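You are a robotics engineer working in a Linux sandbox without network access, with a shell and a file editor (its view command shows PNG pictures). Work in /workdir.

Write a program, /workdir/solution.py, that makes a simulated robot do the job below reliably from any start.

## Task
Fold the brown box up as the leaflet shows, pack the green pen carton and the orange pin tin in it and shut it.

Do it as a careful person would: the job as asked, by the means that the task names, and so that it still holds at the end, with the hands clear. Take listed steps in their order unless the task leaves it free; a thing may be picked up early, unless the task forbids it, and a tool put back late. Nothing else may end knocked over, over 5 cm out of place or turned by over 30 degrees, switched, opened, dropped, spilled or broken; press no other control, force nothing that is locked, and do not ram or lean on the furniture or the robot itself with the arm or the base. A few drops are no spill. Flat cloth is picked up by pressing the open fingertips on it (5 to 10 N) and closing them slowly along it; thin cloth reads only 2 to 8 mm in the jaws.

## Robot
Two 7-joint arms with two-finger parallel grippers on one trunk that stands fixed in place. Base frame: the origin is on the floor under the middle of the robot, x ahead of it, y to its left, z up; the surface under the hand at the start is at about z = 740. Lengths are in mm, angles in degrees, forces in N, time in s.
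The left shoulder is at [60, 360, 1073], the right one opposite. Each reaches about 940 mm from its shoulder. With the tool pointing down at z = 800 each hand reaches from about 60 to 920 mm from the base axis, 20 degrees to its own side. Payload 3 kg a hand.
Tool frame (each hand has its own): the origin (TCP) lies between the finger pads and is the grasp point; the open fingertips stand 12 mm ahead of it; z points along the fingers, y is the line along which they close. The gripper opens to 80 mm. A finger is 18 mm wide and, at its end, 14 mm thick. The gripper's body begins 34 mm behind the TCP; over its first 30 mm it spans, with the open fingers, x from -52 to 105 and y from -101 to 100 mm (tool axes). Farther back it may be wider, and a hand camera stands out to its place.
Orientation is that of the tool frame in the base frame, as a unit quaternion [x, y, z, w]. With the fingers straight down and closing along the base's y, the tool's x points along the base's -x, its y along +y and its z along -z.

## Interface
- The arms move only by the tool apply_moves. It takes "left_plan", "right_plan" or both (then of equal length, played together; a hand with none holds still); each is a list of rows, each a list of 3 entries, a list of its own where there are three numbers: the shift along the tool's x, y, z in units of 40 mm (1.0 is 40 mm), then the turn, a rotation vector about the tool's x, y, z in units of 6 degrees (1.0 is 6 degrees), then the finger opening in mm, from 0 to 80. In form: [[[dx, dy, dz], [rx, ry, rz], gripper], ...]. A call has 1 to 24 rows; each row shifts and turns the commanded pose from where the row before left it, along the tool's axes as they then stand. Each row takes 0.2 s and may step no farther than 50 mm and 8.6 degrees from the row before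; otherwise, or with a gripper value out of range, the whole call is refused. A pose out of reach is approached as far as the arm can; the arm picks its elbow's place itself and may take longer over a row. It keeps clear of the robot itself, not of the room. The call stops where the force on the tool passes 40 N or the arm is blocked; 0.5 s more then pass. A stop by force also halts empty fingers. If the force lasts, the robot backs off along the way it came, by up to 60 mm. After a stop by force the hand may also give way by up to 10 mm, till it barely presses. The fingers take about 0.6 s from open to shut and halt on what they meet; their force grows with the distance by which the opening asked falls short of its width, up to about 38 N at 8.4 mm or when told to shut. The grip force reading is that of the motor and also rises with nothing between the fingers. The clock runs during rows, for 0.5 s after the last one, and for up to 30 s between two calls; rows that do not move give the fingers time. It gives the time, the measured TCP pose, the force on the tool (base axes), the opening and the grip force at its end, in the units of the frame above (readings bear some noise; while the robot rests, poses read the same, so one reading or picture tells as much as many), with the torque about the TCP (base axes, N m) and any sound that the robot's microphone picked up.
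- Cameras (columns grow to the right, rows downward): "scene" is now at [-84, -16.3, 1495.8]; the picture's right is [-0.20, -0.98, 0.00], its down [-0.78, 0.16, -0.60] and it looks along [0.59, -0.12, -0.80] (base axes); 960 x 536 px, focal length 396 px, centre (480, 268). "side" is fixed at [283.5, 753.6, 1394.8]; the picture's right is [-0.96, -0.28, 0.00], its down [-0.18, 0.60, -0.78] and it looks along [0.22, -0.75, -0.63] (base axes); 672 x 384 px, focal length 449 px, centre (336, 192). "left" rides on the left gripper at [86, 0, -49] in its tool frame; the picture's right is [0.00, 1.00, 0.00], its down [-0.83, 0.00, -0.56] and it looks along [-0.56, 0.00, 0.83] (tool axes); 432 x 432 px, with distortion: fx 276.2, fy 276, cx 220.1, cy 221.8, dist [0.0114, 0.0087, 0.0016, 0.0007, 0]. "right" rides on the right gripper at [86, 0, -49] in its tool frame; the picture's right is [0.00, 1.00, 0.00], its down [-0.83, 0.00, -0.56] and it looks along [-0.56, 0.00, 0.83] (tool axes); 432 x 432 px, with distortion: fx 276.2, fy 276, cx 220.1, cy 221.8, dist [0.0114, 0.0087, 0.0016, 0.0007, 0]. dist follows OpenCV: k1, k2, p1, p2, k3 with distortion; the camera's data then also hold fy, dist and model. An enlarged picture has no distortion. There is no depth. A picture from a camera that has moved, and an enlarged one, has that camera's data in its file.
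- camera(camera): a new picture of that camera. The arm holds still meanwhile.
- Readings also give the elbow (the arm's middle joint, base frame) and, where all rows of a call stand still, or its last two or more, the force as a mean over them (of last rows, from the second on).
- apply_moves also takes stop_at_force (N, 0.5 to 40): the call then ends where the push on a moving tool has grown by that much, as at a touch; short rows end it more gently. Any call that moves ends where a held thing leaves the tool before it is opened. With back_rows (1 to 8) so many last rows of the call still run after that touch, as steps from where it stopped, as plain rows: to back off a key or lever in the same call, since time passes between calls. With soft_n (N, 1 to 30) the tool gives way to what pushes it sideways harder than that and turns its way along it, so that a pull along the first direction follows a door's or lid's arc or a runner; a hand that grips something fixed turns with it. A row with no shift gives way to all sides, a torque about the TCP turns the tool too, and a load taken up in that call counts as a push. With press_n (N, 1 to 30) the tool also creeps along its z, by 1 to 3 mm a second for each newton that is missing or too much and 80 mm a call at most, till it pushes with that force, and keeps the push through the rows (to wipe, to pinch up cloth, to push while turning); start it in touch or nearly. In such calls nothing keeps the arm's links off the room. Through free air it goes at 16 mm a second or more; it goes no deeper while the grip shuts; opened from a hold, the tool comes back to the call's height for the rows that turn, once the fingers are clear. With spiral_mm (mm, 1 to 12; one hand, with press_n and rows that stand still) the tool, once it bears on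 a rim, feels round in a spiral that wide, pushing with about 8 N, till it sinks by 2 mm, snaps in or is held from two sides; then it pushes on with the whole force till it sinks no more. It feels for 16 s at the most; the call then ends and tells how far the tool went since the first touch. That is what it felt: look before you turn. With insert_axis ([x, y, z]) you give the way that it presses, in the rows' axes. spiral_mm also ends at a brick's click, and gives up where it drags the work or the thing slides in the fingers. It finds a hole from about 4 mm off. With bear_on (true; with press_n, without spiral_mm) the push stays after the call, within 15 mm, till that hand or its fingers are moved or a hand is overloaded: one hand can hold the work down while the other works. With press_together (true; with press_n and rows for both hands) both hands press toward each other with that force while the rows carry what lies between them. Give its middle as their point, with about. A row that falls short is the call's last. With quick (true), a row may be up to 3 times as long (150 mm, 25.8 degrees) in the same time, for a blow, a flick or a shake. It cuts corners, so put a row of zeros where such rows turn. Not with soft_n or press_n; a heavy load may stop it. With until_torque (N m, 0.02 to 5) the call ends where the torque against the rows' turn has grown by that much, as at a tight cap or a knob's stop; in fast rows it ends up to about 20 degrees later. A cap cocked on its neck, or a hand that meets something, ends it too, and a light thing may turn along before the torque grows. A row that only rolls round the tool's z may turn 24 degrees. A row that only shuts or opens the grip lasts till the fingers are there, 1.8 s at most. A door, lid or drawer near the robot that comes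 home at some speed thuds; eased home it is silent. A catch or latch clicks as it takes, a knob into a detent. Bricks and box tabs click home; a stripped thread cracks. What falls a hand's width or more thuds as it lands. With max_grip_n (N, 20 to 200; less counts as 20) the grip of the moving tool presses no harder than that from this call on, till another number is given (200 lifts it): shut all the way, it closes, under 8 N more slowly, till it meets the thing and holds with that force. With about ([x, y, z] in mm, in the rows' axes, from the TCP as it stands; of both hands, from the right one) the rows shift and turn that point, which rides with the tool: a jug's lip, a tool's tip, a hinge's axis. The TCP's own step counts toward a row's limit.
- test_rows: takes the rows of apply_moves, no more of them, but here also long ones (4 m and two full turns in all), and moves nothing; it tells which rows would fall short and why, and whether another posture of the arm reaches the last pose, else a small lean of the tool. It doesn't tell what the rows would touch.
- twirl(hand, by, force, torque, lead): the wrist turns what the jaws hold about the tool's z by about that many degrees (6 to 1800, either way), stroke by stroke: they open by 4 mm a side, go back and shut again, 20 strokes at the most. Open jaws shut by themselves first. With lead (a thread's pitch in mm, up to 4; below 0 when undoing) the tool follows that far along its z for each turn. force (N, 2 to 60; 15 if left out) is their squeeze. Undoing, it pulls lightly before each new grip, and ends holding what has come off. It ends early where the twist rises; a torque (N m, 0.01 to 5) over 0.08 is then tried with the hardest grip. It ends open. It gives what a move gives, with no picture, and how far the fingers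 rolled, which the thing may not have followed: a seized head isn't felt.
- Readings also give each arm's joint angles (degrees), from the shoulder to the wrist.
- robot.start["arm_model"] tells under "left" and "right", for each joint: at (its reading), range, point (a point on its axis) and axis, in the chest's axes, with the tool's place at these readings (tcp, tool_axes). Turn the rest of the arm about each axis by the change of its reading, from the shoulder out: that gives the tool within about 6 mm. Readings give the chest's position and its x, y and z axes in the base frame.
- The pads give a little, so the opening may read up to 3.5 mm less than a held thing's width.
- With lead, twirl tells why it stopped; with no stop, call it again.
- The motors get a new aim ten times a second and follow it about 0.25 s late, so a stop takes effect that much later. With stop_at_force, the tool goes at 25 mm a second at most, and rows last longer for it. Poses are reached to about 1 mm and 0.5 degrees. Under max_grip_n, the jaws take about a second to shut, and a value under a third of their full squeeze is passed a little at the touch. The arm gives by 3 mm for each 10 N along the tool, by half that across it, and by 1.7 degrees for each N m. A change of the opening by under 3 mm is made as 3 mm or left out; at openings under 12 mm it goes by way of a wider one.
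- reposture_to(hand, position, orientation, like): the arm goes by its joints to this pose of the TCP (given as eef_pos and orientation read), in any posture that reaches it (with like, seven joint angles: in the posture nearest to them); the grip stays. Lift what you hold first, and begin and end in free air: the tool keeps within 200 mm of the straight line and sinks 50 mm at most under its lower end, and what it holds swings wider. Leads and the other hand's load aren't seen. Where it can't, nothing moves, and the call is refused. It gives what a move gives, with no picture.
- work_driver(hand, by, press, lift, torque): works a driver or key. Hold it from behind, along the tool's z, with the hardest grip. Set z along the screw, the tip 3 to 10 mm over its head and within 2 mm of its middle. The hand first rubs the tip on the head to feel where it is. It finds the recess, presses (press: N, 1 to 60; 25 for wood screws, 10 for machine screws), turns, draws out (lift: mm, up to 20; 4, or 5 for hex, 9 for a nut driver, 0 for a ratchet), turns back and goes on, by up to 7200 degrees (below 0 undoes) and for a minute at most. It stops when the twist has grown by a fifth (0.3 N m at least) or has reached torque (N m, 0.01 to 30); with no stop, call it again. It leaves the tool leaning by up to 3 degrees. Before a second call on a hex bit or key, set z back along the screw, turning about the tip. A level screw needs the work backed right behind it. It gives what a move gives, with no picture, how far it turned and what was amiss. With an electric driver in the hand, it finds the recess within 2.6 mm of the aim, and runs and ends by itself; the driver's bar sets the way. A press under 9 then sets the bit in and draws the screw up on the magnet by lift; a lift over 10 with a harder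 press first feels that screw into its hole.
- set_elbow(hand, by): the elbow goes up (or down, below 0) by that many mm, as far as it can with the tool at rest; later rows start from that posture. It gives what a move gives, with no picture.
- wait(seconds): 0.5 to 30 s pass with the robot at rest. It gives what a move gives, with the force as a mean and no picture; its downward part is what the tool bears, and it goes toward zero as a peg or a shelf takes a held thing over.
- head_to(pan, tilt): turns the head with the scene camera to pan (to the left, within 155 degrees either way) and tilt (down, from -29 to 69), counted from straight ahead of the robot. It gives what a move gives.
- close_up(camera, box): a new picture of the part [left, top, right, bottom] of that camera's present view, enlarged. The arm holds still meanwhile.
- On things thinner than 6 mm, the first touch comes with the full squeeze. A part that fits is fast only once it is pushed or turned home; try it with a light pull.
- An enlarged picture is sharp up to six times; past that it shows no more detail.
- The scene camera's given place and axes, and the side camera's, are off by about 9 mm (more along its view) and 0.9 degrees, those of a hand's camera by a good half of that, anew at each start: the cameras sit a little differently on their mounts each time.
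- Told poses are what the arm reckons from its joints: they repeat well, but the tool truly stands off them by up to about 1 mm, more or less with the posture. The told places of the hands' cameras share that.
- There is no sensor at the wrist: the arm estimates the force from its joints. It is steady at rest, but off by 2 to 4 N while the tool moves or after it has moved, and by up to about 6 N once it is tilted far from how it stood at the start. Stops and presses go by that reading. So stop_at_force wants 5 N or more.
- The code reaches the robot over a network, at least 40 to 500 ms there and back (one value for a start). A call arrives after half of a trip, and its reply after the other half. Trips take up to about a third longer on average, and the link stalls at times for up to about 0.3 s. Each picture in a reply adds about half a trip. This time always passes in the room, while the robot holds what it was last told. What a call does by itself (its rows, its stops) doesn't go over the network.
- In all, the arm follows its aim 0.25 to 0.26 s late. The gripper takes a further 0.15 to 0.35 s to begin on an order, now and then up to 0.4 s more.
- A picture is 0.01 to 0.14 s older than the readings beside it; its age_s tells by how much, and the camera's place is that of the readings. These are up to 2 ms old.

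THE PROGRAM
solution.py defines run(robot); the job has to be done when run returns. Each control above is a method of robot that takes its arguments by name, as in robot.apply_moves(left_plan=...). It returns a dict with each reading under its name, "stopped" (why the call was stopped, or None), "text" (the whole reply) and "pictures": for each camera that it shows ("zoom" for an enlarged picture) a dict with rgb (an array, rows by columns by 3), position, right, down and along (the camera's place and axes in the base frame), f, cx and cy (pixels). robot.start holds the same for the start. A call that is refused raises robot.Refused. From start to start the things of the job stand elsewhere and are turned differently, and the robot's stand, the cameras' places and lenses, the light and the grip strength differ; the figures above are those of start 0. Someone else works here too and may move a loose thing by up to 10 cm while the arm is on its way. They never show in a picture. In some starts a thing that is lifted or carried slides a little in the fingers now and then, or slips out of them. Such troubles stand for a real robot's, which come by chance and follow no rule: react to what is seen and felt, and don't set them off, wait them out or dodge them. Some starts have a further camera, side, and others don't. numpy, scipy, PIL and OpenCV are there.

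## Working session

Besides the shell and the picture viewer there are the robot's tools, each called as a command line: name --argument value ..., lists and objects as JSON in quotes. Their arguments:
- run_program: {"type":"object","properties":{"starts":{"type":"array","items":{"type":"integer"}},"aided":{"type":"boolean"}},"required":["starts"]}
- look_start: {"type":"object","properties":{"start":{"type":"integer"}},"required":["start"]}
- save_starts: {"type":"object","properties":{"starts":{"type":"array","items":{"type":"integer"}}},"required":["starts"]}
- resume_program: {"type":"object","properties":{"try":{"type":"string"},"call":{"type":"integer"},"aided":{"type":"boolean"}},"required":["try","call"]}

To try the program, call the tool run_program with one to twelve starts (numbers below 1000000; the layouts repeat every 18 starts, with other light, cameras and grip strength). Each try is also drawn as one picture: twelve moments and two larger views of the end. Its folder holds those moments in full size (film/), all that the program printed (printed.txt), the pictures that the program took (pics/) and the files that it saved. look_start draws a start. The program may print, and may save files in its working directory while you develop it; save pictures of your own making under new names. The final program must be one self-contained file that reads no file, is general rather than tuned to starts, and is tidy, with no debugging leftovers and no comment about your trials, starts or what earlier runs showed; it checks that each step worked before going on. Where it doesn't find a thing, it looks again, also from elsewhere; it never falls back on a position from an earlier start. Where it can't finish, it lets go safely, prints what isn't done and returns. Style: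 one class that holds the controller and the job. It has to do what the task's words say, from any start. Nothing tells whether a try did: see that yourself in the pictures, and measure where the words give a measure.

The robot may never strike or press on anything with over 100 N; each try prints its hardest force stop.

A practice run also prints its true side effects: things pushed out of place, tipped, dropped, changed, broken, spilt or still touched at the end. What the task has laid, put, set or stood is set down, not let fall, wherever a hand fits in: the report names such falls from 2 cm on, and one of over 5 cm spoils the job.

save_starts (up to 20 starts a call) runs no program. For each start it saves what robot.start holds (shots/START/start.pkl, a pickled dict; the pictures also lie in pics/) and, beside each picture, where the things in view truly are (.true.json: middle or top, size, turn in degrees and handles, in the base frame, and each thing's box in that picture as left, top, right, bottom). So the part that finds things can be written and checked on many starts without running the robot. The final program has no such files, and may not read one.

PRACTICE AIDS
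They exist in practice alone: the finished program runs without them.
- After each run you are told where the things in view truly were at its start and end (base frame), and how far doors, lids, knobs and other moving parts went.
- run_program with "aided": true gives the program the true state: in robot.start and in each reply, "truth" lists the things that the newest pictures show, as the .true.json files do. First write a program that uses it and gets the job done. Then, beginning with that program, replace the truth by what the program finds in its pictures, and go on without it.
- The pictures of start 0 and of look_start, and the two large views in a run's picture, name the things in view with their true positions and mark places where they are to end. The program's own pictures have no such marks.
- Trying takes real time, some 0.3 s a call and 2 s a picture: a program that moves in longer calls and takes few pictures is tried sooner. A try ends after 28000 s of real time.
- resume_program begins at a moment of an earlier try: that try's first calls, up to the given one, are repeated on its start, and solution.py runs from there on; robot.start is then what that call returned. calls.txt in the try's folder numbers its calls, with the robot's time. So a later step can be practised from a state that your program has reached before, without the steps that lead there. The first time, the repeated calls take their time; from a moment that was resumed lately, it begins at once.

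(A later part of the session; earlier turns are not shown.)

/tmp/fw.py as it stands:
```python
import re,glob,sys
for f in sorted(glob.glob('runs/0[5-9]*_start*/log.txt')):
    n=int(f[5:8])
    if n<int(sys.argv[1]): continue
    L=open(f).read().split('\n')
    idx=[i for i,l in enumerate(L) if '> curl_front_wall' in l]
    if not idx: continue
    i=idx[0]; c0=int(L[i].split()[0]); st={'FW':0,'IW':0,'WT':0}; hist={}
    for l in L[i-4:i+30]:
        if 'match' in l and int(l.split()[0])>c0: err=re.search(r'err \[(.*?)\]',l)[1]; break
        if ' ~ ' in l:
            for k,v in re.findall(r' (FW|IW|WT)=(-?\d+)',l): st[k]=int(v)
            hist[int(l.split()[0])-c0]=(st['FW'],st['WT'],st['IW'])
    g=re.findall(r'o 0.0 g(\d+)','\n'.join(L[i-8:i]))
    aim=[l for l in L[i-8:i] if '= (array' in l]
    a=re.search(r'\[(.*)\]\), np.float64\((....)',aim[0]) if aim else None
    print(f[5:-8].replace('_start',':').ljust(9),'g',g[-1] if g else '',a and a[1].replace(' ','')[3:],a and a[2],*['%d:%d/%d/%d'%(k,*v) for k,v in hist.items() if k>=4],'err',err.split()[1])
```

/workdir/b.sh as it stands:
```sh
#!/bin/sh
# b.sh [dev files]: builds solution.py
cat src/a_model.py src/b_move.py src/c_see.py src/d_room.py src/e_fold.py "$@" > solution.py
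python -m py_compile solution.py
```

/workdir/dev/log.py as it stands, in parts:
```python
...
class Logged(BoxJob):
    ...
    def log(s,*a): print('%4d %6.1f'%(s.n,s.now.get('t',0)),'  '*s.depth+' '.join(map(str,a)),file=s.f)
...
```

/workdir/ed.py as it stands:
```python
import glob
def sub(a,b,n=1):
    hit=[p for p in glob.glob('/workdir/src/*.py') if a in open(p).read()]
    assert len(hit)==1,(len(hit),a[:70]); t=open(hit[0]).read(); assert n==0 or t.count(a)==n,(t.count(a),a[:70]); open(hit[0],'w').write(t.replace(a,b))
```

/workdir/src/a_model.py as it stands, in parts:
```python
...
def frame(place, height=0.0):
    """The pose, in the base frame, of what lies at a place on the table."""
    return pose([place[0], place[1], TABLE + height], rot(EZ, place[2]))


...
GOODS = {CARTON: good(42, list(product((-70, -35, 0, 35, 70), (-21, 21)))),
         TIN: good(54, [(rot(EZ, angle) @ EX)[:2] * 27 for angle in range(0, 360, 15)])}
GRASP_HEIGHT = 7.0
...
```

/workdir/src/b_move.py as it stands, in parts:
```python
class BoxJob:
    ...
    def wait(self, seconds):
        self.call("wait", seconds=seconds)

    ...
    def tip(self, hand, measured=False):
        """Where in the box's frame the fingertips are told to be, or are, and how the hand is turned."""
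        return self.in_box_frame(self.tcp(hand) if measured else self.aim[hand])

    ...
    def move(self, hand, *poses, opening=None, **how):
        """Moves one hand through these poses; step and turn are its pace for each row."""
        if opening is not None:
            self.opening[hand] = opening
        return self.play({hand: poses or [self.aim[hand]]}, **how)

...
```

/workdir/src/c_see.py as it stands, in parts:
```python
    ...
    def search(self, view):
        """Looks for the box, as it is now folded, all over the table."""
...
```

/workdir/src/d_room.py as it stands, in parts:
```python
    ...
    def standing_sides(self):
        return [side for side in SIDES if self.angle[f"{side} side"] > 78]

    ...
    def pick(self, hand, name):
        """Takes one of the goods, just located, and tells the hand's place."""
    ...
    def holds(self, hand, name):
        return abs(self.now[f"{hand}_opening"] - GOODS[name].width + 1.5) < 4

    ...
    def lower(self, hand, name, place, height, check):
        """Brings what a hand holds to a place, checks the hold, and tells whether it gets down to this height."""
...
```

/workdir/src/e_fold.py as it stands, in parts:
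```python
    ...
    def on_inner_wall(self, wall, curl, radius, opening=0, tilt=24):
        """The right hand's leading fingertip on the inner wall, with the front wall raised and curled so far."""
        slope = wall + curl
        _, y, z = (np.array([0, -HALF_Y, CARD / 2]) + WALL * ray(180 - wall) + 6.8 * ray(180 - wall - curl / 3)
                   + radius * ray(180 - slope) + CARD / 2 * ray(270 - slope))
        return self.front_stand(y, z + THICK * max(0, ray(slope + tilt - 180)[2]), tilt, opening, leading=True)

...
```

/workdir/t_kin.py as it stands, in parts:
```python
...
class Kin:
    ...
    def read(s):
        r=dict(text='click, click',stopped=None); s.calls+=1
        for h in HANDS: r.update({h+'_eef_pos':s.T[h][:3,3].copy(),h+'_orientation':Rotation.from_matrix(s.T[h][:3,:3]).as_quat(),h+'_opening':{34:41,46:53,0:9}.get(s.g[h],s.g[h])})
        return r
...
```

```bash
cd /workdir && python /tmp/fw.py 81; cat dev/conf.py; grep -n "raise_front_wall" -A14 runs/082_start452/log.txt | head -50 | cut -c1-170
```

```text
081:400   g 30 -204.3,0.2 3.37 4:0/42/18 5:0/85/24 7:69/67/15 9:34/47/11 err 0.
081:436   g 32 -205.7,0.3 3.23 4:0/43/15 5:11/66/13 7:88/46/8 9:46/38/8 err 0.6
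081:452   g 32 -205.7,0.7 4.27 4:1/18/38 5:1/12/105 7:48/12/95 9:0/3/90 10:0/6/59 err 1.6
081:453   g 22 -205.7,0.4 2.87 4:3/23/33 5:3/20/95 7:71/14/72 9:31/9/54 err 1.2
081:454   g 17 -205.7,0. 3.65 4:1/19/37 5:1/14/102 7:53/14/91 9:20/7/66 10:24/7/58 err 0.7
081:455   g 20 -205.7,0.2 3.85 4:2/19/36 5:2/14/101 7:55/14/89 9:22/7/61 10:22/7/58 err 1.1
081:456   g 26 -205.7,0.9 3.64 4:3/18/32 5:0/14/100 7:56/14/87 9:23/6/59 err 0.5
081:457   g 17 -205.7,0.2 2.91 4:2/19/39 5:2/14/108 7:25/14/105 9:3/3/52 err -0.8
081:458   g 17 -205.7,-0.2 4.27 4:2/40/16 5:13/64/9 7:88/41/5 9:46/35/5 err 0.3
081:459   g 16 -203.5,0.1 3.66 4:0/24/32 5:0/18/99 7:52/18/86 9:20/11/62 10:23/11/56 err -1.6
081:470   g 24 -205.7,0.5 3.43 4:3/18/37 5:0/13/106 7:40/13/99 9:0/0/84 10:0/5/59 err 0.8
081:5006  g 30 -205.7,0.3 4.40 4:2/19/34 5:0/14/102 7:57/14/88 9:22/7/62 10:25/7/57 err 1.4
082:374   g 20 -205.7,-1.2 4.67 4:4/19/34 5:0/14/102 7:55/14/89 9:21/7/57 err 0.9
082:413   g 29 -205.7,0.5 3.00 4:3/19/37 5:0/14/104 7:47/14/94 9:18/7/60 10:20/7/60 err 0.6
082:452   g 32 -205.7,0.8 3.39 4:1/18/40 5:1/14/108 7:27/14/104 10:0/3/55 11:7/3/48 err 2.3
082:456   g 26 -205.7,0.7 3.88 4:3/21/34 5:0/21/99 7:56/14/87 9:21/8/56 err 0.7
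082:457   g 17 -204.4,0.3 3.64 4:3/21/34 5:0/16/101 7:53/16/89 9:20/8/57 err -1.2
082:458   g 17 -205.7,-0.2 3.98 4:0/34/21 5:0/34/83 7:60/28/69 9:24/17/47 err -0.3
082:470   g 23 -205.7,0.3 4.17 4:3/26/28 5:0/21/97 7:52/18/85 9:20/11/54 err 0.5
082:5010  g 20 -205.7,-1.3 6.63 5:0/0/0 err -0.3
082:5012  g 21 -205.7,0.8 3.84 4:1/23/36 5:1/23/97 7:67/15/76 9:29/9/55 err 1.1
082:5015  g 34 -205.7,0.2 3.60 4:3/17/39 5:0/13/107 7:40/13/100 9:0/0/83 10:0/5/60 err 1.4
VERBOSE=0; SAVE=1
124: 171  345.1 > raise_front_wall
125- 172  349.6   ~ FW=27 IW=104 
126- 174  356.1   STOP stopped in row 8 (right hand): the force on the tool passed its limit at 40 N (t [[-1.0, 1.0, 3.0], [-2.0, -2.0, 3.0]]
127- 174  356.1   interrupted: stopped in row 8 (right hand): the force on the tool passed its limit 
128- 174  356.1 > withdraw
129- 175  358.4   ~ FW=0 IW=55 WT=3 
130- 176  359.8   ~ FW=7 IW=48 [427.  21. -13.   0.]
131- 186  379.1 ==== 5 rolling the front wall over them
132- 186  379.1 route [430.  30. -13.] F27 BE26 LF38 [550. -40.  12.] LLW30 [390. -10.   0.] RLW31 L31
133- 186  379.1 > hold left [  0. 148.   3.] 80
134- 188  383.8   posture left [-81.  39. 110. 141. -42.  62.  44.]
135- 191  389.5   . l cmd [ -0.  148.   -3.9] off [1.4 1.1 6.3] a0.3 F [-3.  3. 22.] o 79.8 g0
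136- 192  391.1 elbow left [ 301.  462. 1268.] [ 296.  573. 1146.] tip [ 0.8 -0.2  0.1] F [-0.  3. 19.]
137- 194  395.5 posture right [-67.  40. 109. 141. -43.  63.  -6.]
138- 196  397.3 match right True est [428.9  23.4 -12.6] FW=8 WT=12 IW=37 LS=89 LFE=93 LBE=-22 RS=88 RFE=90 RBE=-20 | err [1.9 2.3 0.1] IW=48
--
140: 198  406.5 > raise_front_wall
141- 199  411.2   ~ FW=81 
142- 201  417.3   ~ FW=44 
143- 204  422.5 match right True est [428.6  23.8 -12.6] FW=41 WT=18 IW=53 LS=89 LFE=93 LBE=-22 RS=88 RFE=90 RBE=-19 | err [1.6 2.8 0.1] IW=61 WT=6
144- 204  422.5 > roll_front_wall
145- 206  432.9   ~ FW=62 
146- 207  435.8   ~ FW=79 IW=72 
147- 208  437.7   ~ FW=74 
148- 209  439.6   ~ FW=87 IW=67 
149- 210  441.8   ~ IW=81 WT=9 
150- 211  444.1   ~ FW=90 IW=104 WT=13 
151- 212  445.8   ~ IW=119 
152- 213  447.6   ~ IW=130 
153- 213  447.6 > seat_front_wall
154- 214  449.9   ~ WT=18 
```

```bash
cd /workdir && grep -n "==== 11" -A40 runs/082_start5012/log.txt | cut -c1-200 | head -60; grep -h "holds" runs/08[12]_*/log.txt | awk '{print $4, $6, $7, $8, $9, $10}' | sort | uniq -c | sort -k3 | head -70
```

```text
272: 340  672.1 ==== 11 packing the green pen carton
273- 343  676.3 spot right ton [ 808.9 -277.5    0.6] 0.1887076229646548 true [807.0, -276.0, 749.0] 1.0
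274- 343  676.3 > draw_near green pen carton
275- 346  684.3 drawn [ 764.1 -282.5    0.6]
276- 349  689.3 match right True est [ 493.3 -135.5    4.4] FW=90 WT=90 IW=90 BW=27 LF=65 LS=92 LLW=98 LFE=90 LBE=93 RS=92 RLW=96 RFE=90 RBE=93 | err [2.3 0.7 0. ] WT=86 IW=94 BW=23 LLW=95
277- 351  692.8 spot right ton [ 764.5 -282.5    0.8] 0.15171316101574558 true [762.0, -281.0, 749.0] 1.0
278- 351  692.8 > pick right green pen carton
279- 355  698.0   holds True 0000000000000002367676786998865899999998000000000000000 [58] [-18.   1.  12.]
280- 355  698.0 > lower right green pen carton [np.float64(494.60313294943654), np.float64(-152.49265529422036), np.float64(4.35753268808317)] 13
281- 358  701.8   holds True 0000000000000000047676786998875899999998000000000000000 [58] [-18.  -0.  12.]
282- 359  705.6   STOP stopped in row 16 (right hand): the force on the tool changed by as much as was  [[2.0, -1.0, -0.0], [2.0, -0.0, -3.0]]
283- 359  705.6 > lower right green pen carton [ 744.5 -282.8    0.8] 7.0
284- 361  709.1   ~  [ 553. -224.   10.    0.]
285- 362  713.5   . r cmd [ 239.3 -165.9    7. ] off [1.  0.3 5.8] a0.1 F [ 3. -2.  3.] o 40.9 g24 j [-39.  76.  62.  86. -72.  64.  38.]
286- 363  715.9 . r cmd [ 239.3 -165.9    7. ] off [1.  0.5 5.9] a0.3 F [ 1.  1. -2.] o 51.6 g0 j [-39.  76.  62.  86. -72.  64.  39.]
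287- 364  717.3 . r cmd [ 240.3 -165.4   90. ] off [-1.  -0.9 -3.6] a0.1 F [ 1. -0. -1.] o 51.6 g0 j [-42.  70.  67.  89. -68.  69.  38.]
288- 367  722.1 match right False est [ 537.4 -118.     8.5] FW=90 WT=90 IW=90 BW=26 LF=65 LS=93 LLW=98 LFE=90 LBE=93 RS=90 RLW=97 RFE=90 RBE=93 | err [-15.8 105.6  -1.8] WT=86 IW=94 LLW=95 L=4
289- 370  725.8 match scene True est [ 556.2 -223.5   10.9] FW=91 WT=90 IW=90 BW=27 LF=66 LS=91 LLW=98 LFE=90 LBE=93 RS=92 RLW=97 RFE=90 RBE=93 | err [3.1 0.3 0.5] WT=86 IW=94
290- 372  731.2 posture right [-83.  43.  94. 126. -47.  67. -65.]
291- 374  732.3 match right True est [ 555.3 -222.8   10.2] FW=90 WT=90 IW=90 BW=28 LF=66 LS=92 LLW=98 LFE=90 LBE=93 RS=91 RLW=96 RFE=90 RBE=93 | err [ 2.1  0.8 -0.1] WT=86 IW=94 LLW=95
292- 376  735.8 spot right ton [ 766.7 -282.6    0.8] 0.20965484473846577 true [765.0, -282.0, 749.0] 1.0
293- 376  735.8 => False est [ 555.3 -222.8   10.2] FW=90 WT=90 IW=90 BW=28 LF=66 LS=92 LLW=98 LFE=90 LBE=93 RS=91 RLW=96 RFE=90 RBE=93 | err [ 2.1  0.8 -0.1] WT=86 IW=94 L=4
294: 376  735.8 ==== 11 packing the green pen carton
295- 379  740.5 match right True est [ 555.3 -222.7   10.2] FW=90 WT=90 IW=90 BW=27 LF=66 LS=92 LLW=98 LFE=90 LBE=93 RS=91 RLW=96 RFE=90 RBE=93 | err [ 2.1  0.9 -0.1] WT=86 IW=94 LLW=95
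296- 381  743.9 spot right ton [ 766.9 -282.6    0.7] 0.13103872539776268 true [765.0, -282.0, 749.0] 1.0
297- 381  743.9 > pick right green pen carton
298- 385  749.0   holds True 0000000000000025576677787996778677888787589999900000000 [72] [ 2.  0. 10.]
299- 385  749.0 > lower right green pen carton [np.float64(558.3081101982661), np.float64(-239.3867421543679), np.float64(10.18531873140036)] 13
300- 388  752.5   holds True 0000000000000000033778787768677876888787589999900000000 [72] [ 2.  0. 11.]
301- 394  764.5 match right True est [ 555.4 -223.1   10.2] FW=90 WT=90 IW=90 BW=27 LF=66 LS=92 LLW=98 LFE=90 LBE=93 RS=90 RLW=95 RFE=90 RBE=93 | err [ 2.2  0.5 -0.1] WT=86 IW=94 LLW=95
302- 396  768.0 spot right ton [ 560.7 -239.5   10.2] 0.13886645621750315 true [556.0, -239.0, 752.0] 10.0
303- 396  768.0 => True est [ 555.4 -223.1   10.2] FW=90 WT=90 IW=90 BW=27 LF=66 LS=92 LLW=98 LFE=90 LBE=93 RS=90 RLW=95 RFE=90 RBE=93 | err [ 2.2  0.5 -0.1] WT=86 IW=94 L=4
304- 396  768.0 ==== 12 packing the orange pin tin
305- 398  769.9 spot right tin [ 743.9 -205.2   47.1] 0.30457186614667114 true [740.0, -204.0, 749.0] 16.0
306- 398  769.9 > draw_near orange pin tin
307- 401  777.9 drawn [ 700.  -215.1   47.1]
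308- 404  782.9 match right True est [ 554.9 -223.1   10.2] FW=90 WT=90 IW=90 BW=27 LF=66 LS=92 LLW=98 LFE=90 LBE=93 RS=91 RLW=95 RFE=90 RBE=93 | err [ 1.7  0.5 -0.1] WT=86 IW=94
309- 406  786.5 spot right tin [ 699.9 -214.7   -1.7] 0.4971392662820297 true [696.0, -214.0, 749.0] 16.0
310- 406  786.5 > pick right orange pin tin
311- 409  791.6 > lower right orange pin tin [np.float64(548.5744567305745), np.float64(-187.62844354531563), np.float64(100.17073819512208)] 13
312- 417  806.5 match right True est [ 555.2 -223.1   10.3] FW=90 WT=90 IW=90 BW=26 LF=66 LS=92 LLW=98 LFE=90 LBE=93 RS=91 RLW=95 RFE=90 RBE=93 | err [ 2.   0.5 -0.1] WT=86 IW=94 LLW=95
313- 419  809.9 spot right tin [ 553.8 -191.4  133.2] 0.42510171736793206 true [548.0, -190.0, 752.0] 116.0
314- 419  809.9 => True est [ 555.2 -223.1   10.3] FW=90 WT=90 IW=90 BW=26 LF=66 LS=92 LLW=98 LFE=90 LBE=93 RS=91 RLW=95 RFE=90 RBE=93 | err [ 2.   0.5 -0.1] WT=86 IW=94 L=4
315- 419  809.9 ==== 13 shutting the lid
316- 419  809.9 route [ 530. -210.    0.] L35
317- 419  809.9 > drag [ 530. -210.    0.]
318- 422  814.8   match right True est [ 555.2 -223.    10.2] FW=90 WT=90 IW=90 BW=26 LF=66 LS=92 LLW=98 LFE=90 LBE=93 RS=91 RLW=95 RFE=90 RBE=93 | err [ 2.   0.6 -0.1] WT=86 IW=94 LLW=95
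319- 422  814.8   > pinch right [  0.  -78.5  17. ] 9.0
320- 424  820.2     ~ IW=95 
321- 425  822.8   ~ BW=25 [ 528. -210.    0.    0.]
322- 429  830.0   match right True est [ 530.4 -209.3    0. ] FW=90 WT=90 IW=90 BW=27 LF=66 LS=92 LLW=97 LFE=90 LBE=93 RS=91 RLW=95 RFE=90 RBE=94 | err [2.2 0.5 0. ] WT=84 IW=95
323- 429  830.0 route [ 530. -209.    0.] L34
324- 432  834.5 match right True est [ 530.7 -209.4    0. ] FW=88 WT=89 IW=90 BW=24 L=5 LF=55 LS=92 LLW=97 LFE=90 LBE=93 RS=92 RLW=96 RFE=90 RBE=95 | err [ 2.6  0.3 -0.1] WT=84 IW=95 LF=63
325- 434  838.6 match right True est [ 530.5 -209.4   -0. ] FW=90 WT=89 IW=90 BW=25 L=6 LF=55 LS=92 LLW=97 LFE=90 LBE=93 RS=91 RLW=96 RFE=90 RBE=95 | err [ 2.3  0.4 -0. ] WT=84 IW=95
326- 434  838.6 > hold right [  0.  -72.8  64.5] 60
327- 436  842.9   . r cmd [ -0.  -72.8  62.2] off [-0.1 -0.4  2.3] a0.2 F [-1.  1.  8.] o 59.4 g0
328- 437  844.1   . r cmd [ -0.  -72.8  59.5] off [-0.1 -0.4  4.9] a0.2 F [-2.  2. 14.] o 59.4 g0
329- 439  849.4 posture left [-78.  55.  94. 137. -38.  45.  42.]
330- 441  853.0 ~ LF=72 
331- 442  858.4 ~ BW=88 L=12 LF=63 
      1 False [42] [-34. -0. 14.] 
      1 False [54] [-23. -0. 10.] 
      1 True [58] [-18. -0. 12.] 
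      1 True [58] [-18. 1. 12.] 
      1 True [70] [ 0. 0. 11.]
      1 True [70] [ 0. 0. 12.]
      1 True [70] [ 1. -0. 12.]
      1 True [70] [ 1. 0. 12.]
      1 True [70] [ 1. 1. 12.]
      2 True [70] [-0. -0. 9.] 
      1 True [70] [-0. 0. 11.] 
      1 True [70] [-1. -0. 11.] 
      2 True [70] [-1. 0. 12.] 
      1 True [70] [-2. -0. 11.] 
      1 True [70] [-2. -0. 12.] 
      1 True [70] [-2. 0. 11.] 
      1 True [70] [-2. 0. 12.] 
      1 True [70] [-2. 0. 13.] 
      1 True [70] [-2. 1. 11.] 
      1 True [70] [-3. 0. 10.] 
      1 True [70] [-3. 0. 11.] 
      1 True [72] [ 0. -0. 11.]
      1 True [72] [ 0. 1. 12.]
      1 True [72] [ 1. -0. 8.]
      1 True [72] [ 1. -0. 9.]
      1 True [72] [ 1. 0. 12.]
      1 True [72] [ 2. 0. 10.]
      1 True [72] [ 2. 0. 11.]
      1 True [72] [-0. 0. 11.] 
      1 True [72] [-0. 0. 8.] 
      2 True [72] [-0. 1. 11.] 
      1 True [72] [-1. 0. 10.] 
      1 True [72] [-1. 0. 12.] 
      1 True [72] [-2. 0. 11.] 
      1 True [72] [0. 0. 8.] 
      1 True [72] [1. 0. 9.] 
      1 True [74] [ 0. 0. 12.]
      1 True [74] [ 1. -0. 14.]
      1 True [74] [ 2. -0. 14.]
      1 True [74] [ 2. -1. 14.]
      1 True [74] [ 2. 2. 11.]
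      1 True [74] [2. 0. 8.] 
      1 True [74] [2. 1. 8.] 
```

```bash
cd /workdir && for s in 413 457; do grep -n "==== 8" -A34 runs/082_start$s/log.txt | cut -c1-170 | sed -E 's/^[0-9]+[-:]//' ; echo; done
```

```text
 324  701.6 ==== 8 folding the lid's left wing
 324  701.6 route [541.  79.  -4.] LLW23 [510.  80.   0.] RLW34 L103
 325  703.9 > hold right [  0.  156.    5.1] 70
 328  709.0   . r cmd [ -0.  156.    2.8] off [ 1.6 -0.4  2.4] a0.4 F [-4. -4.  6.] o 70.3 g1
 329  710.5   . r cmd [ -0.  156.   -1.3] off [ 1.7 -0.3  6.3] a0.4 F [-6. -7. 13.] o 70.3 g1
 330  711.9 ! right hand out of reach, approached as far as the arm can: row 1
 330  711.9 joints [-84, 71, 96, 129, -72, 82, -49] [6, 97, 80, 69, -90, 64, -10] [ -0. 290. 199.] [  2. 156.   5.]
 330  711.9 elbow right [ 360. -231. 1066.] [ 361. -245. 1021.] tip [0.4 0.  0. ] F [-4. -5. 12.]
 332  713.1 match left True est [540.8  79.   -4.3] FW=91 WT=90 IW=90 LF=62 LS=93 LFE=90 LBE=90 RS=92 RFE=90 RBE=93 | err [0.4 2.  0.1] LBE=94
 332  713.1 > lift left left lid wing 0 0.0
 332  713.1   > push_edge left [-134.3  232.     0. ] [-1.  0.  0.] 5.3 0.0
 334  718.3     . l cmd [-153.8  232.    -2. ] off [ 0.9 -0.2  2.4] a0.2 F [-3.  1.  9.] o 0.0 g31
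 336  721.7     . l cmd [-140.9  232.     0.3] off [-2.9  1.2 -0.1] a0.5 F [-12.   4.   7.] o 0.0 g30
 337  722.9     ~  [542.  76.  -5.   0.]
 337  722.9     . l cmd [-137.2  232.     0.3] off [-3.3  1.1 -0. ] a0.4 F [-16.   7.   7.] o 0.0 g30
 338  724.1     ~  [541.  74.  -6.   0.]
 338  724.1     . l cmd [-134.2  232.     0.3] off [-3.8  1.6  0.1] a0.5 F [-17.   7.   7.] o 0.0 g31
 338  724.1     = (array([-134.2,  232. ,    0.3]), np.float64(3.848500857132791))
 339  728.7   ~ LLW=43 
 339  728.7   . l cmd [-119.5  232.    35.6] off [-2.1  1.6 -1. ] a0.3 F [-13.   4.   5.] o 0.0 g30
 340  730.0   STOP stopped in row 3 (right hand): the force on the tool passed its limit at 40 N (t [[-1.0, 1.0, 1.0], [-2.0, 0.0, -2.0]]
 341  732.4   ~ LLW=18 [534.  75.  -7.   0.]
 344  736.4 match left True est [534.8  77.8  -6.9] FW=91 WT=90 IW=90 LF=62 LS=93 LLW=20 LFE=90 LBE=90 RS=92 RFE=90 RBE=93 | err [0.8 2.6 0.2] LBE=94
 344  736.4 > fold left left lid wing 165 8 0
 347  746.1   ~ LLW=161 
 349  754.3   ~ LLW=95 
 352  758.3 match left True est [533.6  78.2  -7.2] FW=91 WT=90 IW=90 LF=62 LS=93 LLW=97 LFE=90 LBE=90 RS=92 RFE=90 RBE=93 | err [-0.   2.7  0.1] LBE=94
 352  758.3 => True est [533.6  78.2  -7.2] FW=91 WT=90 IW=90 LF=62 LS=93 LLW=97 LFE=90 LBE=90 RS=92 RFE=90 RBE=93 | err [-0.   2.7  0.1] LBE=94
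 352  758.3 ==== 9 folding the lid's right wing
 352  758.3 route [510.  80.   0.] RLW34 L103
 352  758.3 > drag [510.  80.   0.]
 356  766.5   match right True est [532.7  75.3  -7. ] FW=91 WT=90 IW=90 LF=62 LS=92 LLW=97 LFE=90 LBE=90 RS=92 RFE=90 RBE=93 | err [-0.3  0.1  0.2] LBE=94
 356  766.5   > pinch right [  0.  -78.5  17. ] 9.0
 359  775.0   ~  [511.  79.   0.   0.]
 363  782.9   match right True est [510.4  79.8  -0.1] FW=91 WT=90 IW=90 LF=62 LS=92 LLW=97 LFE=90 LBE=90 RS=92 RFE=90 RBE=93 | err [-0.3  0.5  0.3] LBE=94

 273  577.0 ==== 8 folding the lid's left wing
 273  577.0 route [542. -21.  -0.] LLW36 [500. -20.   0.] RLW35 L46
 274  579.1 > hold right [  0.  156.    5.1] 70
 277  584.1   . r cmd [  0.  156.    2.8] off [1.8 0.1 2.1] a0.2 F [-1. -1.  8.] o 70.6 g0
 278  585.7   . r cmd [  0.  156.   -1.6] off [1.8 0.1 6.4] a0.2 F [-3. -3. 16.] o 70.6 g0
 279  587.0 ! right hand out of reach, approached as far as the arm can: row 1
 279  587.0 joints [-74, 74, 97, 131, -73, 84, -33] [-14, 98, 80, 92, -96, 67, -10] [  1. 291. 199.] [  2. 156.   5.]
 279  587.0 elbow right [ 386. -337. 1083.] [ 381. -357. 1014.] tip [ 0.2 -0.1 -0.2] F [-2. -3. 17.]
 281  588.1 match left True est [541.5 -21.3  -0.4] FW=90 WT=90 IW=90 LF=63 LS=92 LFE=90 LBE=93 RS=91 RFE=90 RBE=93 | err [0.7 1.4 0.1] 
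 281  588.1 > lift left left lid wing 0 0.0
 281  588.1   > push_edge left [-134.3  232.     0. ] [-1.  0.  0.] 5.3 0.0
 285  596.5     . l cmd [-140.9  232.     0.2] off [-3.4  0.8 -0. ] a0.7 F [-13.   6.   4.] o 0.0 g17
 286  597.6     ~  [543. -24.  -1.   0.]
 286  597.6     . l cmd [-138.1  232.     0.2] off [-4.1  0.9 -0. ] a0.8 F [-14.   7.   3.] o 0.0 g16
 287  598.5     . l cmd [-136.2  232.     0.2] off [-4.2  1.  -0.1] a0.8 F [-15.   5.   4.] o 0.0 g16
 287  598.5     = (array([-136.2,  232. ,    0.2]), np.float64(4.218133349174991))
 288  603.1   ~ LLW=44 [542. -26.  -3.   0.]
 288  603.1   . l cmd [-121.6  232.    35.2] off [-2.6  1.5 -0.3] a0.5 F [-11.   4.   2.] o 0.0 g17
 289  604.3   STOP stopped in row 3 (right hand): the force on the tool passed its limit at 40 N (t [[-1.0, 0.0, -1.0], [-2.0, 0.0, 2.0]]
 290  606.4   ~ LLW=19 [537. -24.  -2.   0.]
 293  610.5 match left True est [537.8 -22.6  -2.3] FW=90 WT=90 IW=90 LF=63 LS=93 LLW=16 LFE=90 LBE=93 RS=91 RFE=90 RBE=93 | err [0.4 1.7 0.2] 
 293  610.5 > fold left left lid wing 165 8 0
 296  620.0   ~ LLW=159 
 298  628.2   ~ LLW=94 
 301  632.3 match left True est [536.8 -22.3  -2.5] FW=90 WT=90 IW=90 LF=63 LS=93 LLW=95 LFE=90 LBE=93 RS=91 RFE=90 RBE=93 | err [0.1 2.  0.1] 
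 301  632.3 => True est [536.8 -22.3  -2.5] FW=90 WT=90 IW=90 LF=63 LS=93 LLW=95 LFE=90 LBE=93 RS=91 RFE=90 RBE=93 | err [0.1 2.  0.1] 
 301  632.3 ==== 9 folding the lid's right wing
 301  632.3 route [500. -20.   0.] RLW35 L46
 301  632.3 > drag [500. -20.   0.]
 305  640.3   match right True est [537.6 -25.2  -2.6] FW=90 WT=90 IW=90 LF=63 LS=92 LLW=96 LFE=90 LBE=93 RS=91 RFE=90 RBE=93 | err [ 1.9 -1.  -0. ] 
 305  640.3   > pinch right [  0.  -78.5  17. ] 9.0
 308  648.8   ~  [499. -20.   0.   0.]
 309  651.1   ~ WT=87 
 312  656.6   match right True est [500.4 -21.3  -0.2] FW=91 WT=90 IW=90 LF=63 LS=92 LLW=97 LFE=90 LBE=93 RS=91 RFE=90 RBE=93 | err [ 1.2 -1.  -0.2] WT=87
 312  656.6 route [500. -21.  -0.] RLW34 L46
```

```bash
cd /workdir && cat /tmp/lifts.py; python /tmp/lifts.py 81 | head -120
```

```text
import re,glob,sys
rows=[]
for f in sorted(glob.glob('runs/0[5-7]*_start*/log.txt')):
    n=int(f[5:8])
    if n<int(sys.argv[1]): continue
    L=open(f).read().split('\n')
    for i,l in enumerate(L):
        m=re.search(r'> lift (\w+) (.*) -?\d+$',l)
        if not m: continue
        name=m[2]; sh=''.join(w[0] for w in name.split()).upper()
        lev=lag=None; F=off=None; ang=0; est=None
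        for k in L[i+1:i+16]:
            q=re.search(r'= \(array\(\[(.*)\]\), (?:np.float64\()?([-\d.]+)',k)
            if q: lev=float(q[1].split(',')[2]); lag=float(q[2])
            q=re.search(r'off \[(.*?)\].*F \[(.*?)\]',k)
            if q and lev is None: off=q[1].split(); F=q[2].split()
            q=re.search(r'~.* '+sh+r'=(\d+)',k)
            if q: ang=max(ang,int(q[1]))
            if 'match' in k:
                q=re.search(r' '+sh+r'=(\d+)',k.split('|')[0]); est=int(q[1]) if q else 0; break
        if lev is not None: rows.append((f[5:-8],m[1],sh,lev,lag,off,F,ang,est))
print(len(rows))
for r in rows:
    if r[7]<30: print(r)
import collections
print(collections.Counter((r[2],r[7]>=30) for r in rows))
import numpy as np
for sh in ('LS','RS','LF','LLW','RLW'):
    ok=[r for r in rows if r[2]==sh and r[7]>=30]
    print(sh,'lev',np.percentile([r[3] for r in ok],[0,10,50,90,100]).round(1),'lag',np.percentile([r[4] for r in ok],[0,10,50,90,100]).round(1),'ang',np.percentile([r[7] for r in ok],[0,10,50,90,100]))
print('----')
R=[r for r in rows if r[5]]
for lo,hi in ((-3,-.5),(-.5,0),(0,.4),(.4,.8),(.8,1.1),(1.1,1.4),(1.4,1.7),(1.7,2),(2,5)):
    a=[r for r in R if lo<=float(r[5][2])<hi]; b=[r for r in R if lo<=float(r[5][2])+r[3]<hi]
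    f=lambda a:(sum(r[7]>=30 for r in a),sum(5<r[7]<30 for r in a),sum(r[7]<=5 for r in a))
    print(lo,hi,'off',f(a),'abs',f(b))
for r in R:
    if float(r[5][2])>1.0 and r[7]>=30: print(r[:4],round(r[4],1),*r[5:])
0
Counter()Traceback (most recent call last):
  File "/tmp/lifts.py", line 30, in <module>
    print(sh,'lev',np.percentile([r[3] for r in ok],[0,10,50,90,100]).round(1),'lag',np.percentile([r[4] for r in ok],[0,10,50,90,100]).round(1),'ang',np.percentile([r[7] for r in ok],[0,10,50,90,100]))
                   ~~~~~~~~~~~~~^^^^^^^^^^^^^^^^^^^^^^^^^^^^^^^^^^^^^
    return _quantile_unchecked(
        a, q, axis, out, overwrite_input, method, keepdims, weights)
    return _ureduce(a,
                    func=_quantile_ureduce_func,
    ...<5 lines>...
                    overwrite_input=overwrite_input,
                    method=method)
    r = func(a, **kwargs)
    result = _quantile(arr,
                       quantiles=q,
    ...<2 lines>...
                       out=out,
                       weights=wgt)
    slices_having_nans = np.isnan(arr[-1, ...])
                                  ~~~^^^^^^^^^
IndexError: index -1 is out of bounds for axis 0 with size 0
```

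```bash
cd /workdir && cat > /tmp/lifts2.py <<'E'
import re,glob,sys
import numpy as np
rows=[]
for f in sorted(glob.glob('runs/0[5-9]*_start*/log.txt')+glob.glob('runs/1*_start*/log.txt')):
    n=int(f[5:8])
    if n<int(sys.argv[1]): continue
    L=open(f).read().split('\n')
    for i,l in enumerate(L):
        m=re.search(r'> lift (\w+) ([a-z ]*) -?\d+( [\d.]+)?$',l)
        if not m: continue
        name=m[2]; sh=''.join(w[0] for w in name.split()).upper()
        lev=lag=None; P=[]; ang=0; stop=0; Fend=None
        for k in L[i+1:i+22]:
            q=re.search(r'= \(array\(\[(.*)\]\), (?:np.float64\()?([-\d.]+)',k)
            if q: lev=float(q[1].split(',')[2]); lag=float(q[2])
            q=re.search(r'off \[(.*?)\].*F \[(.*?)\]',k)
            if q:
                ax=1 if sh=='LF' else 0
                v=(abs(float(q[1].split()[ax])),abs(float(q[2].split()[ax])))
                if lev is None and v[0]>1.5: P.append(v)
            q=re.search(r'~.* '+sh+r'=(\d+)',k)
            if q: ang=max(ang,int(q[1]))
            if 'STOP' in k: stop=1
            if 'match' in k: break
        if lev is not None: rows.append((f[5:-8],m[1],sh,lev,round(lag,1),P,ang,stop))
print(len(rows))
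for sh in ('LS','RS','LF','LLW','RLW'):
    R=[r for r in rows if r[2]==sh]
    print(sh,len(R),'fail',sum(r[6]<30 for r in R),'stops',sum(r[7] for r in R),'F ok',np.percentile([r[5][-1][1] for r in R if r[5] and r[6]>=30],[0,10,50,90,100]),'pushes>1',sum(len(r[5])>1 for r in R))
    for r in R:
        if r[6]<30 or r[7]: print('   ',r)
E
python /tmp/lifts2.py 76
```

```text
197
LS 50 fail 14 stops 1 F ok [ 5.   7.5 10.5 13.  16. ] pushes>1 17
    ('076_start407', 'right', 'LS', -0.2, 4.9, [(4.2, 8.0), (4.9, 9.0)], 0, 0)
    ('079_start400', 'right', 'LS', 0.4, 5.0, [(5.0, 9.0)], 0, 0)
    ('079_start400', 'right', 'LS', 0.4, 6.0, [(6.0, 11.0)], 0, 0)
    ('079_start418', 'right', 'LS', 0.2, 4.3, [(4.3, 6.0)], 12, 0)
    ('079_start436', 'right', 'LS', 0.7, 0.1, [], 0, 0)
    ('079_start436', 'right', 'LS', 0.5, 4.8, [(4.8, 9.0)], 0, 0)
    ('079_start436', 'right', 'LS', 0.4, 4.8, [(3.8, 7.0), (4.8, 9.0)], 0, 0)
    ('079_start436', 'right', 'LS', 0.4, 4.6, [(4.6, 9.0)], 0, 1)
    ('079_start5006', 'right', 'LS', 0.2, 4.7, [(4.7, 6.0)], 14, 0)
    ('081_start455', 'right', 'LS', 0.1, 4.6, [(4.6, 5.0)], 14, 0)
    ('081_start457', 'right', 'LS', 0.5, 4.3, [(1.7, 0.0), (4.3, 11.0)], 0, 0)
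    ('082_start374', 'left', 'LS', 0.3, 4.3, [(3.5, 14.0), (4.3, 15.0)], 0, 0)
    ('082_start457', 'right', 'LS', 0.4, 5.3, [(1.6, 0.0), (4.0, 10.0), (5.3, 12.0)], 0, 0)
    ('082_start470', 'right', 'LS', 0.2, 5.1, [(5.1, 7.0)], 0, 0)
RS 38 fail 0 stops 0 F ok [ 4.  9. 10. 13. 14.] pushes>1 21
LF 39 fail 4 stops 0 F ok [ 8.  9. 12. 15. 19.] pushes>1 7
    ('079_start400', 'left', 'LF', -0.2, 4.7, [(4.7, 11.0)], 0, 0)
    ('079_start400', 'left', 'LF', -0.2, 4.7, [(4.7, 11.0)], 0, 0)
    ('079_start400', 'left', 'LF', -0.2, 4.7, [(4.7, 12.0)], 0, 0)
    ('079_start400', 'left', 'LF', -0.2, 5.7, [(5.7, 12.0)], 0, 0)
LLW 36 fail 4 stops 3 F ok [ 9.  10.1 13.  16.  18. ] pushes>1 26
    ('076_start382', 'left', 'LLW', -0.1, 4.7, [(3.1, 8.0), (4.7, 12.0)], 0, 1)
    ('081_start456', 'left', 'LLW', 0.1, 4.5, [(4.5, 4.0)], 11, 0)
    ('082_start413', 'left', 'LLW', 0.3, 3.8, [(2.9, 12.0), (3.3, 16.0), (3.8, 17.0)], 43, 1)
    ('082_start457', 'left', 'LLW', 0.2, 4.2, [(3.4, 13.0), (4.1, 14.0), (4.2, 15.0)], 44, 1)
    ('082_start470', 'left', 'LLW', 0.3, 4.5, [(4.2, 6.0), (4.5, 6.0)], 8, 0)
    ('082_start5010', 'left', 'LLW', 0.2, 4.4, [(4.0, 9.0), (4.4, 10.0)], 14, 0)
RLW 34 fail 2 stops 0 F ok [ 6.  9. 11. 14. 16.] pushes>1 25
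    ('079_start418', 'left', 'RLW', 0.2, 4.8, [(4.1, 5.0), (4.8, 9.0)], 14, 0)
    ('081_start458', 'left', 'RLW', 0.3, 4.2, [(4.1, 7.0), (4.2, 8.0)], 12, 0)
```

```bash
cd /workdir && cp -r src /tmp/src_082 && cat > /tmp/e.py <<'E'
from ed import sub
sub('''        """Raises the front wall by the inner wall, kept about square to it so that the fingertip doesn't slide."""
        self.move("right", *(self.on_inner_wall(wall, curl, 17)
                             for wall, curl in ((8, 108), (20, 101), (35, 96), (50, 93), (62, 90), (74, 85))), step=5)
        self.wait(3)
        self.move("right", *(self.on_inner_wall(wall, curl, 20) for wall, curl in ((60, 72), (40, 60), (20, 55))),
                  step=10)
''','''        """Raises the front wall by the inner wall's foot, where the fingertip bears too hard to slide."""
        self.move("right", *(self.on_inner_wall(wall, curl, 11) for wall, curl in (
            (0, 80), (0, 100), (10, 101), (22, 100), (35, 98), (50, 95), (62, 92), (70, 88))), step=4)
        self.wait(3)
        self.move("right", *(self.on_inner_wall(*point) for point in ((58, 74, 14), (40, 60, 18), (20, 55, 20))),
                  step=10)
''')
sub('''            self.move("right", self.on_inner_wall(0, 55, 17), self.on_inner_wall(3, 85, 17), step=6)
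''','''            self.move("right", self.on_inner_wall(0, 55, 17), step=6)
''')
sub('''            lag = (self.tip(hand, measured=True)[0] - aim) @ out
            if lag > 0.8 * want:
                break
''','''            lag = (self.tip(hand, measured=True)[0] - aim) @ out
            if lag > 0.8 * want or self.now[f"{hand}_contact_force"] @ frame(self.place)[:3, :3] @ out > 12.5:
                break
''')
sub('''        """Pushes the closed fingers against a flat card's edge till they lag by about so much.
''','''        """Pushes the closed fingers against a flat card's edge till they lag by about so much, or push hard.
''')
sub('''abs(shown[-1] - GOODS[name].outline[:, 0].max()) < 14''','''abs(shown[-1] - GOODS[name].outline[:, 0].max()) < 9''')
sub('''    def lower(self, hand, name, place, height, check):
        """Brings what a hand holds to a place, checks the hold, and tells whether it gets down to this height."""
        over = 80 if self.standing_sides() else 36
''','''    def lower(self, hand, name, place, height, over, check):
        """Brings what a hand holds to a place, checks the hold, and tells whether it gets down to this height."""
''')
sub('''        origin = self.pick(hand, name)
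        self.carrying = True
        if not self.lower(hand, name, goal, height, self.holds_well) and self.holds(hand, name):
            self.lower(hand, name, origin, GRASP_HEIGHT, self.holds)
''','''        origin, over = self.pick(hand, name), 80 if self.standing_sides() else 36
        self.carrying = True
        if not self.lower(hand, name, goal, height, over, self.holds_well) and self.holds(hand, name):
            self.lower(hand, name, origin, GRASP_HEIGHT, 1.6 * over, self.holds)  # it may hang askew now
''')
E
PYTHONPATH=. python /tmp/e.py && echo "VERBOSE=0; SAVE=1; LAST=6" > dev/conf.py && ./b.sh dev/log.py && awk 'length>120' src/*.py; sed -i 's#runs/0\[5-9\]\*_start#runs/0[5-9]*_start#' /tmp/fw.py
```

```text
(no output)
```

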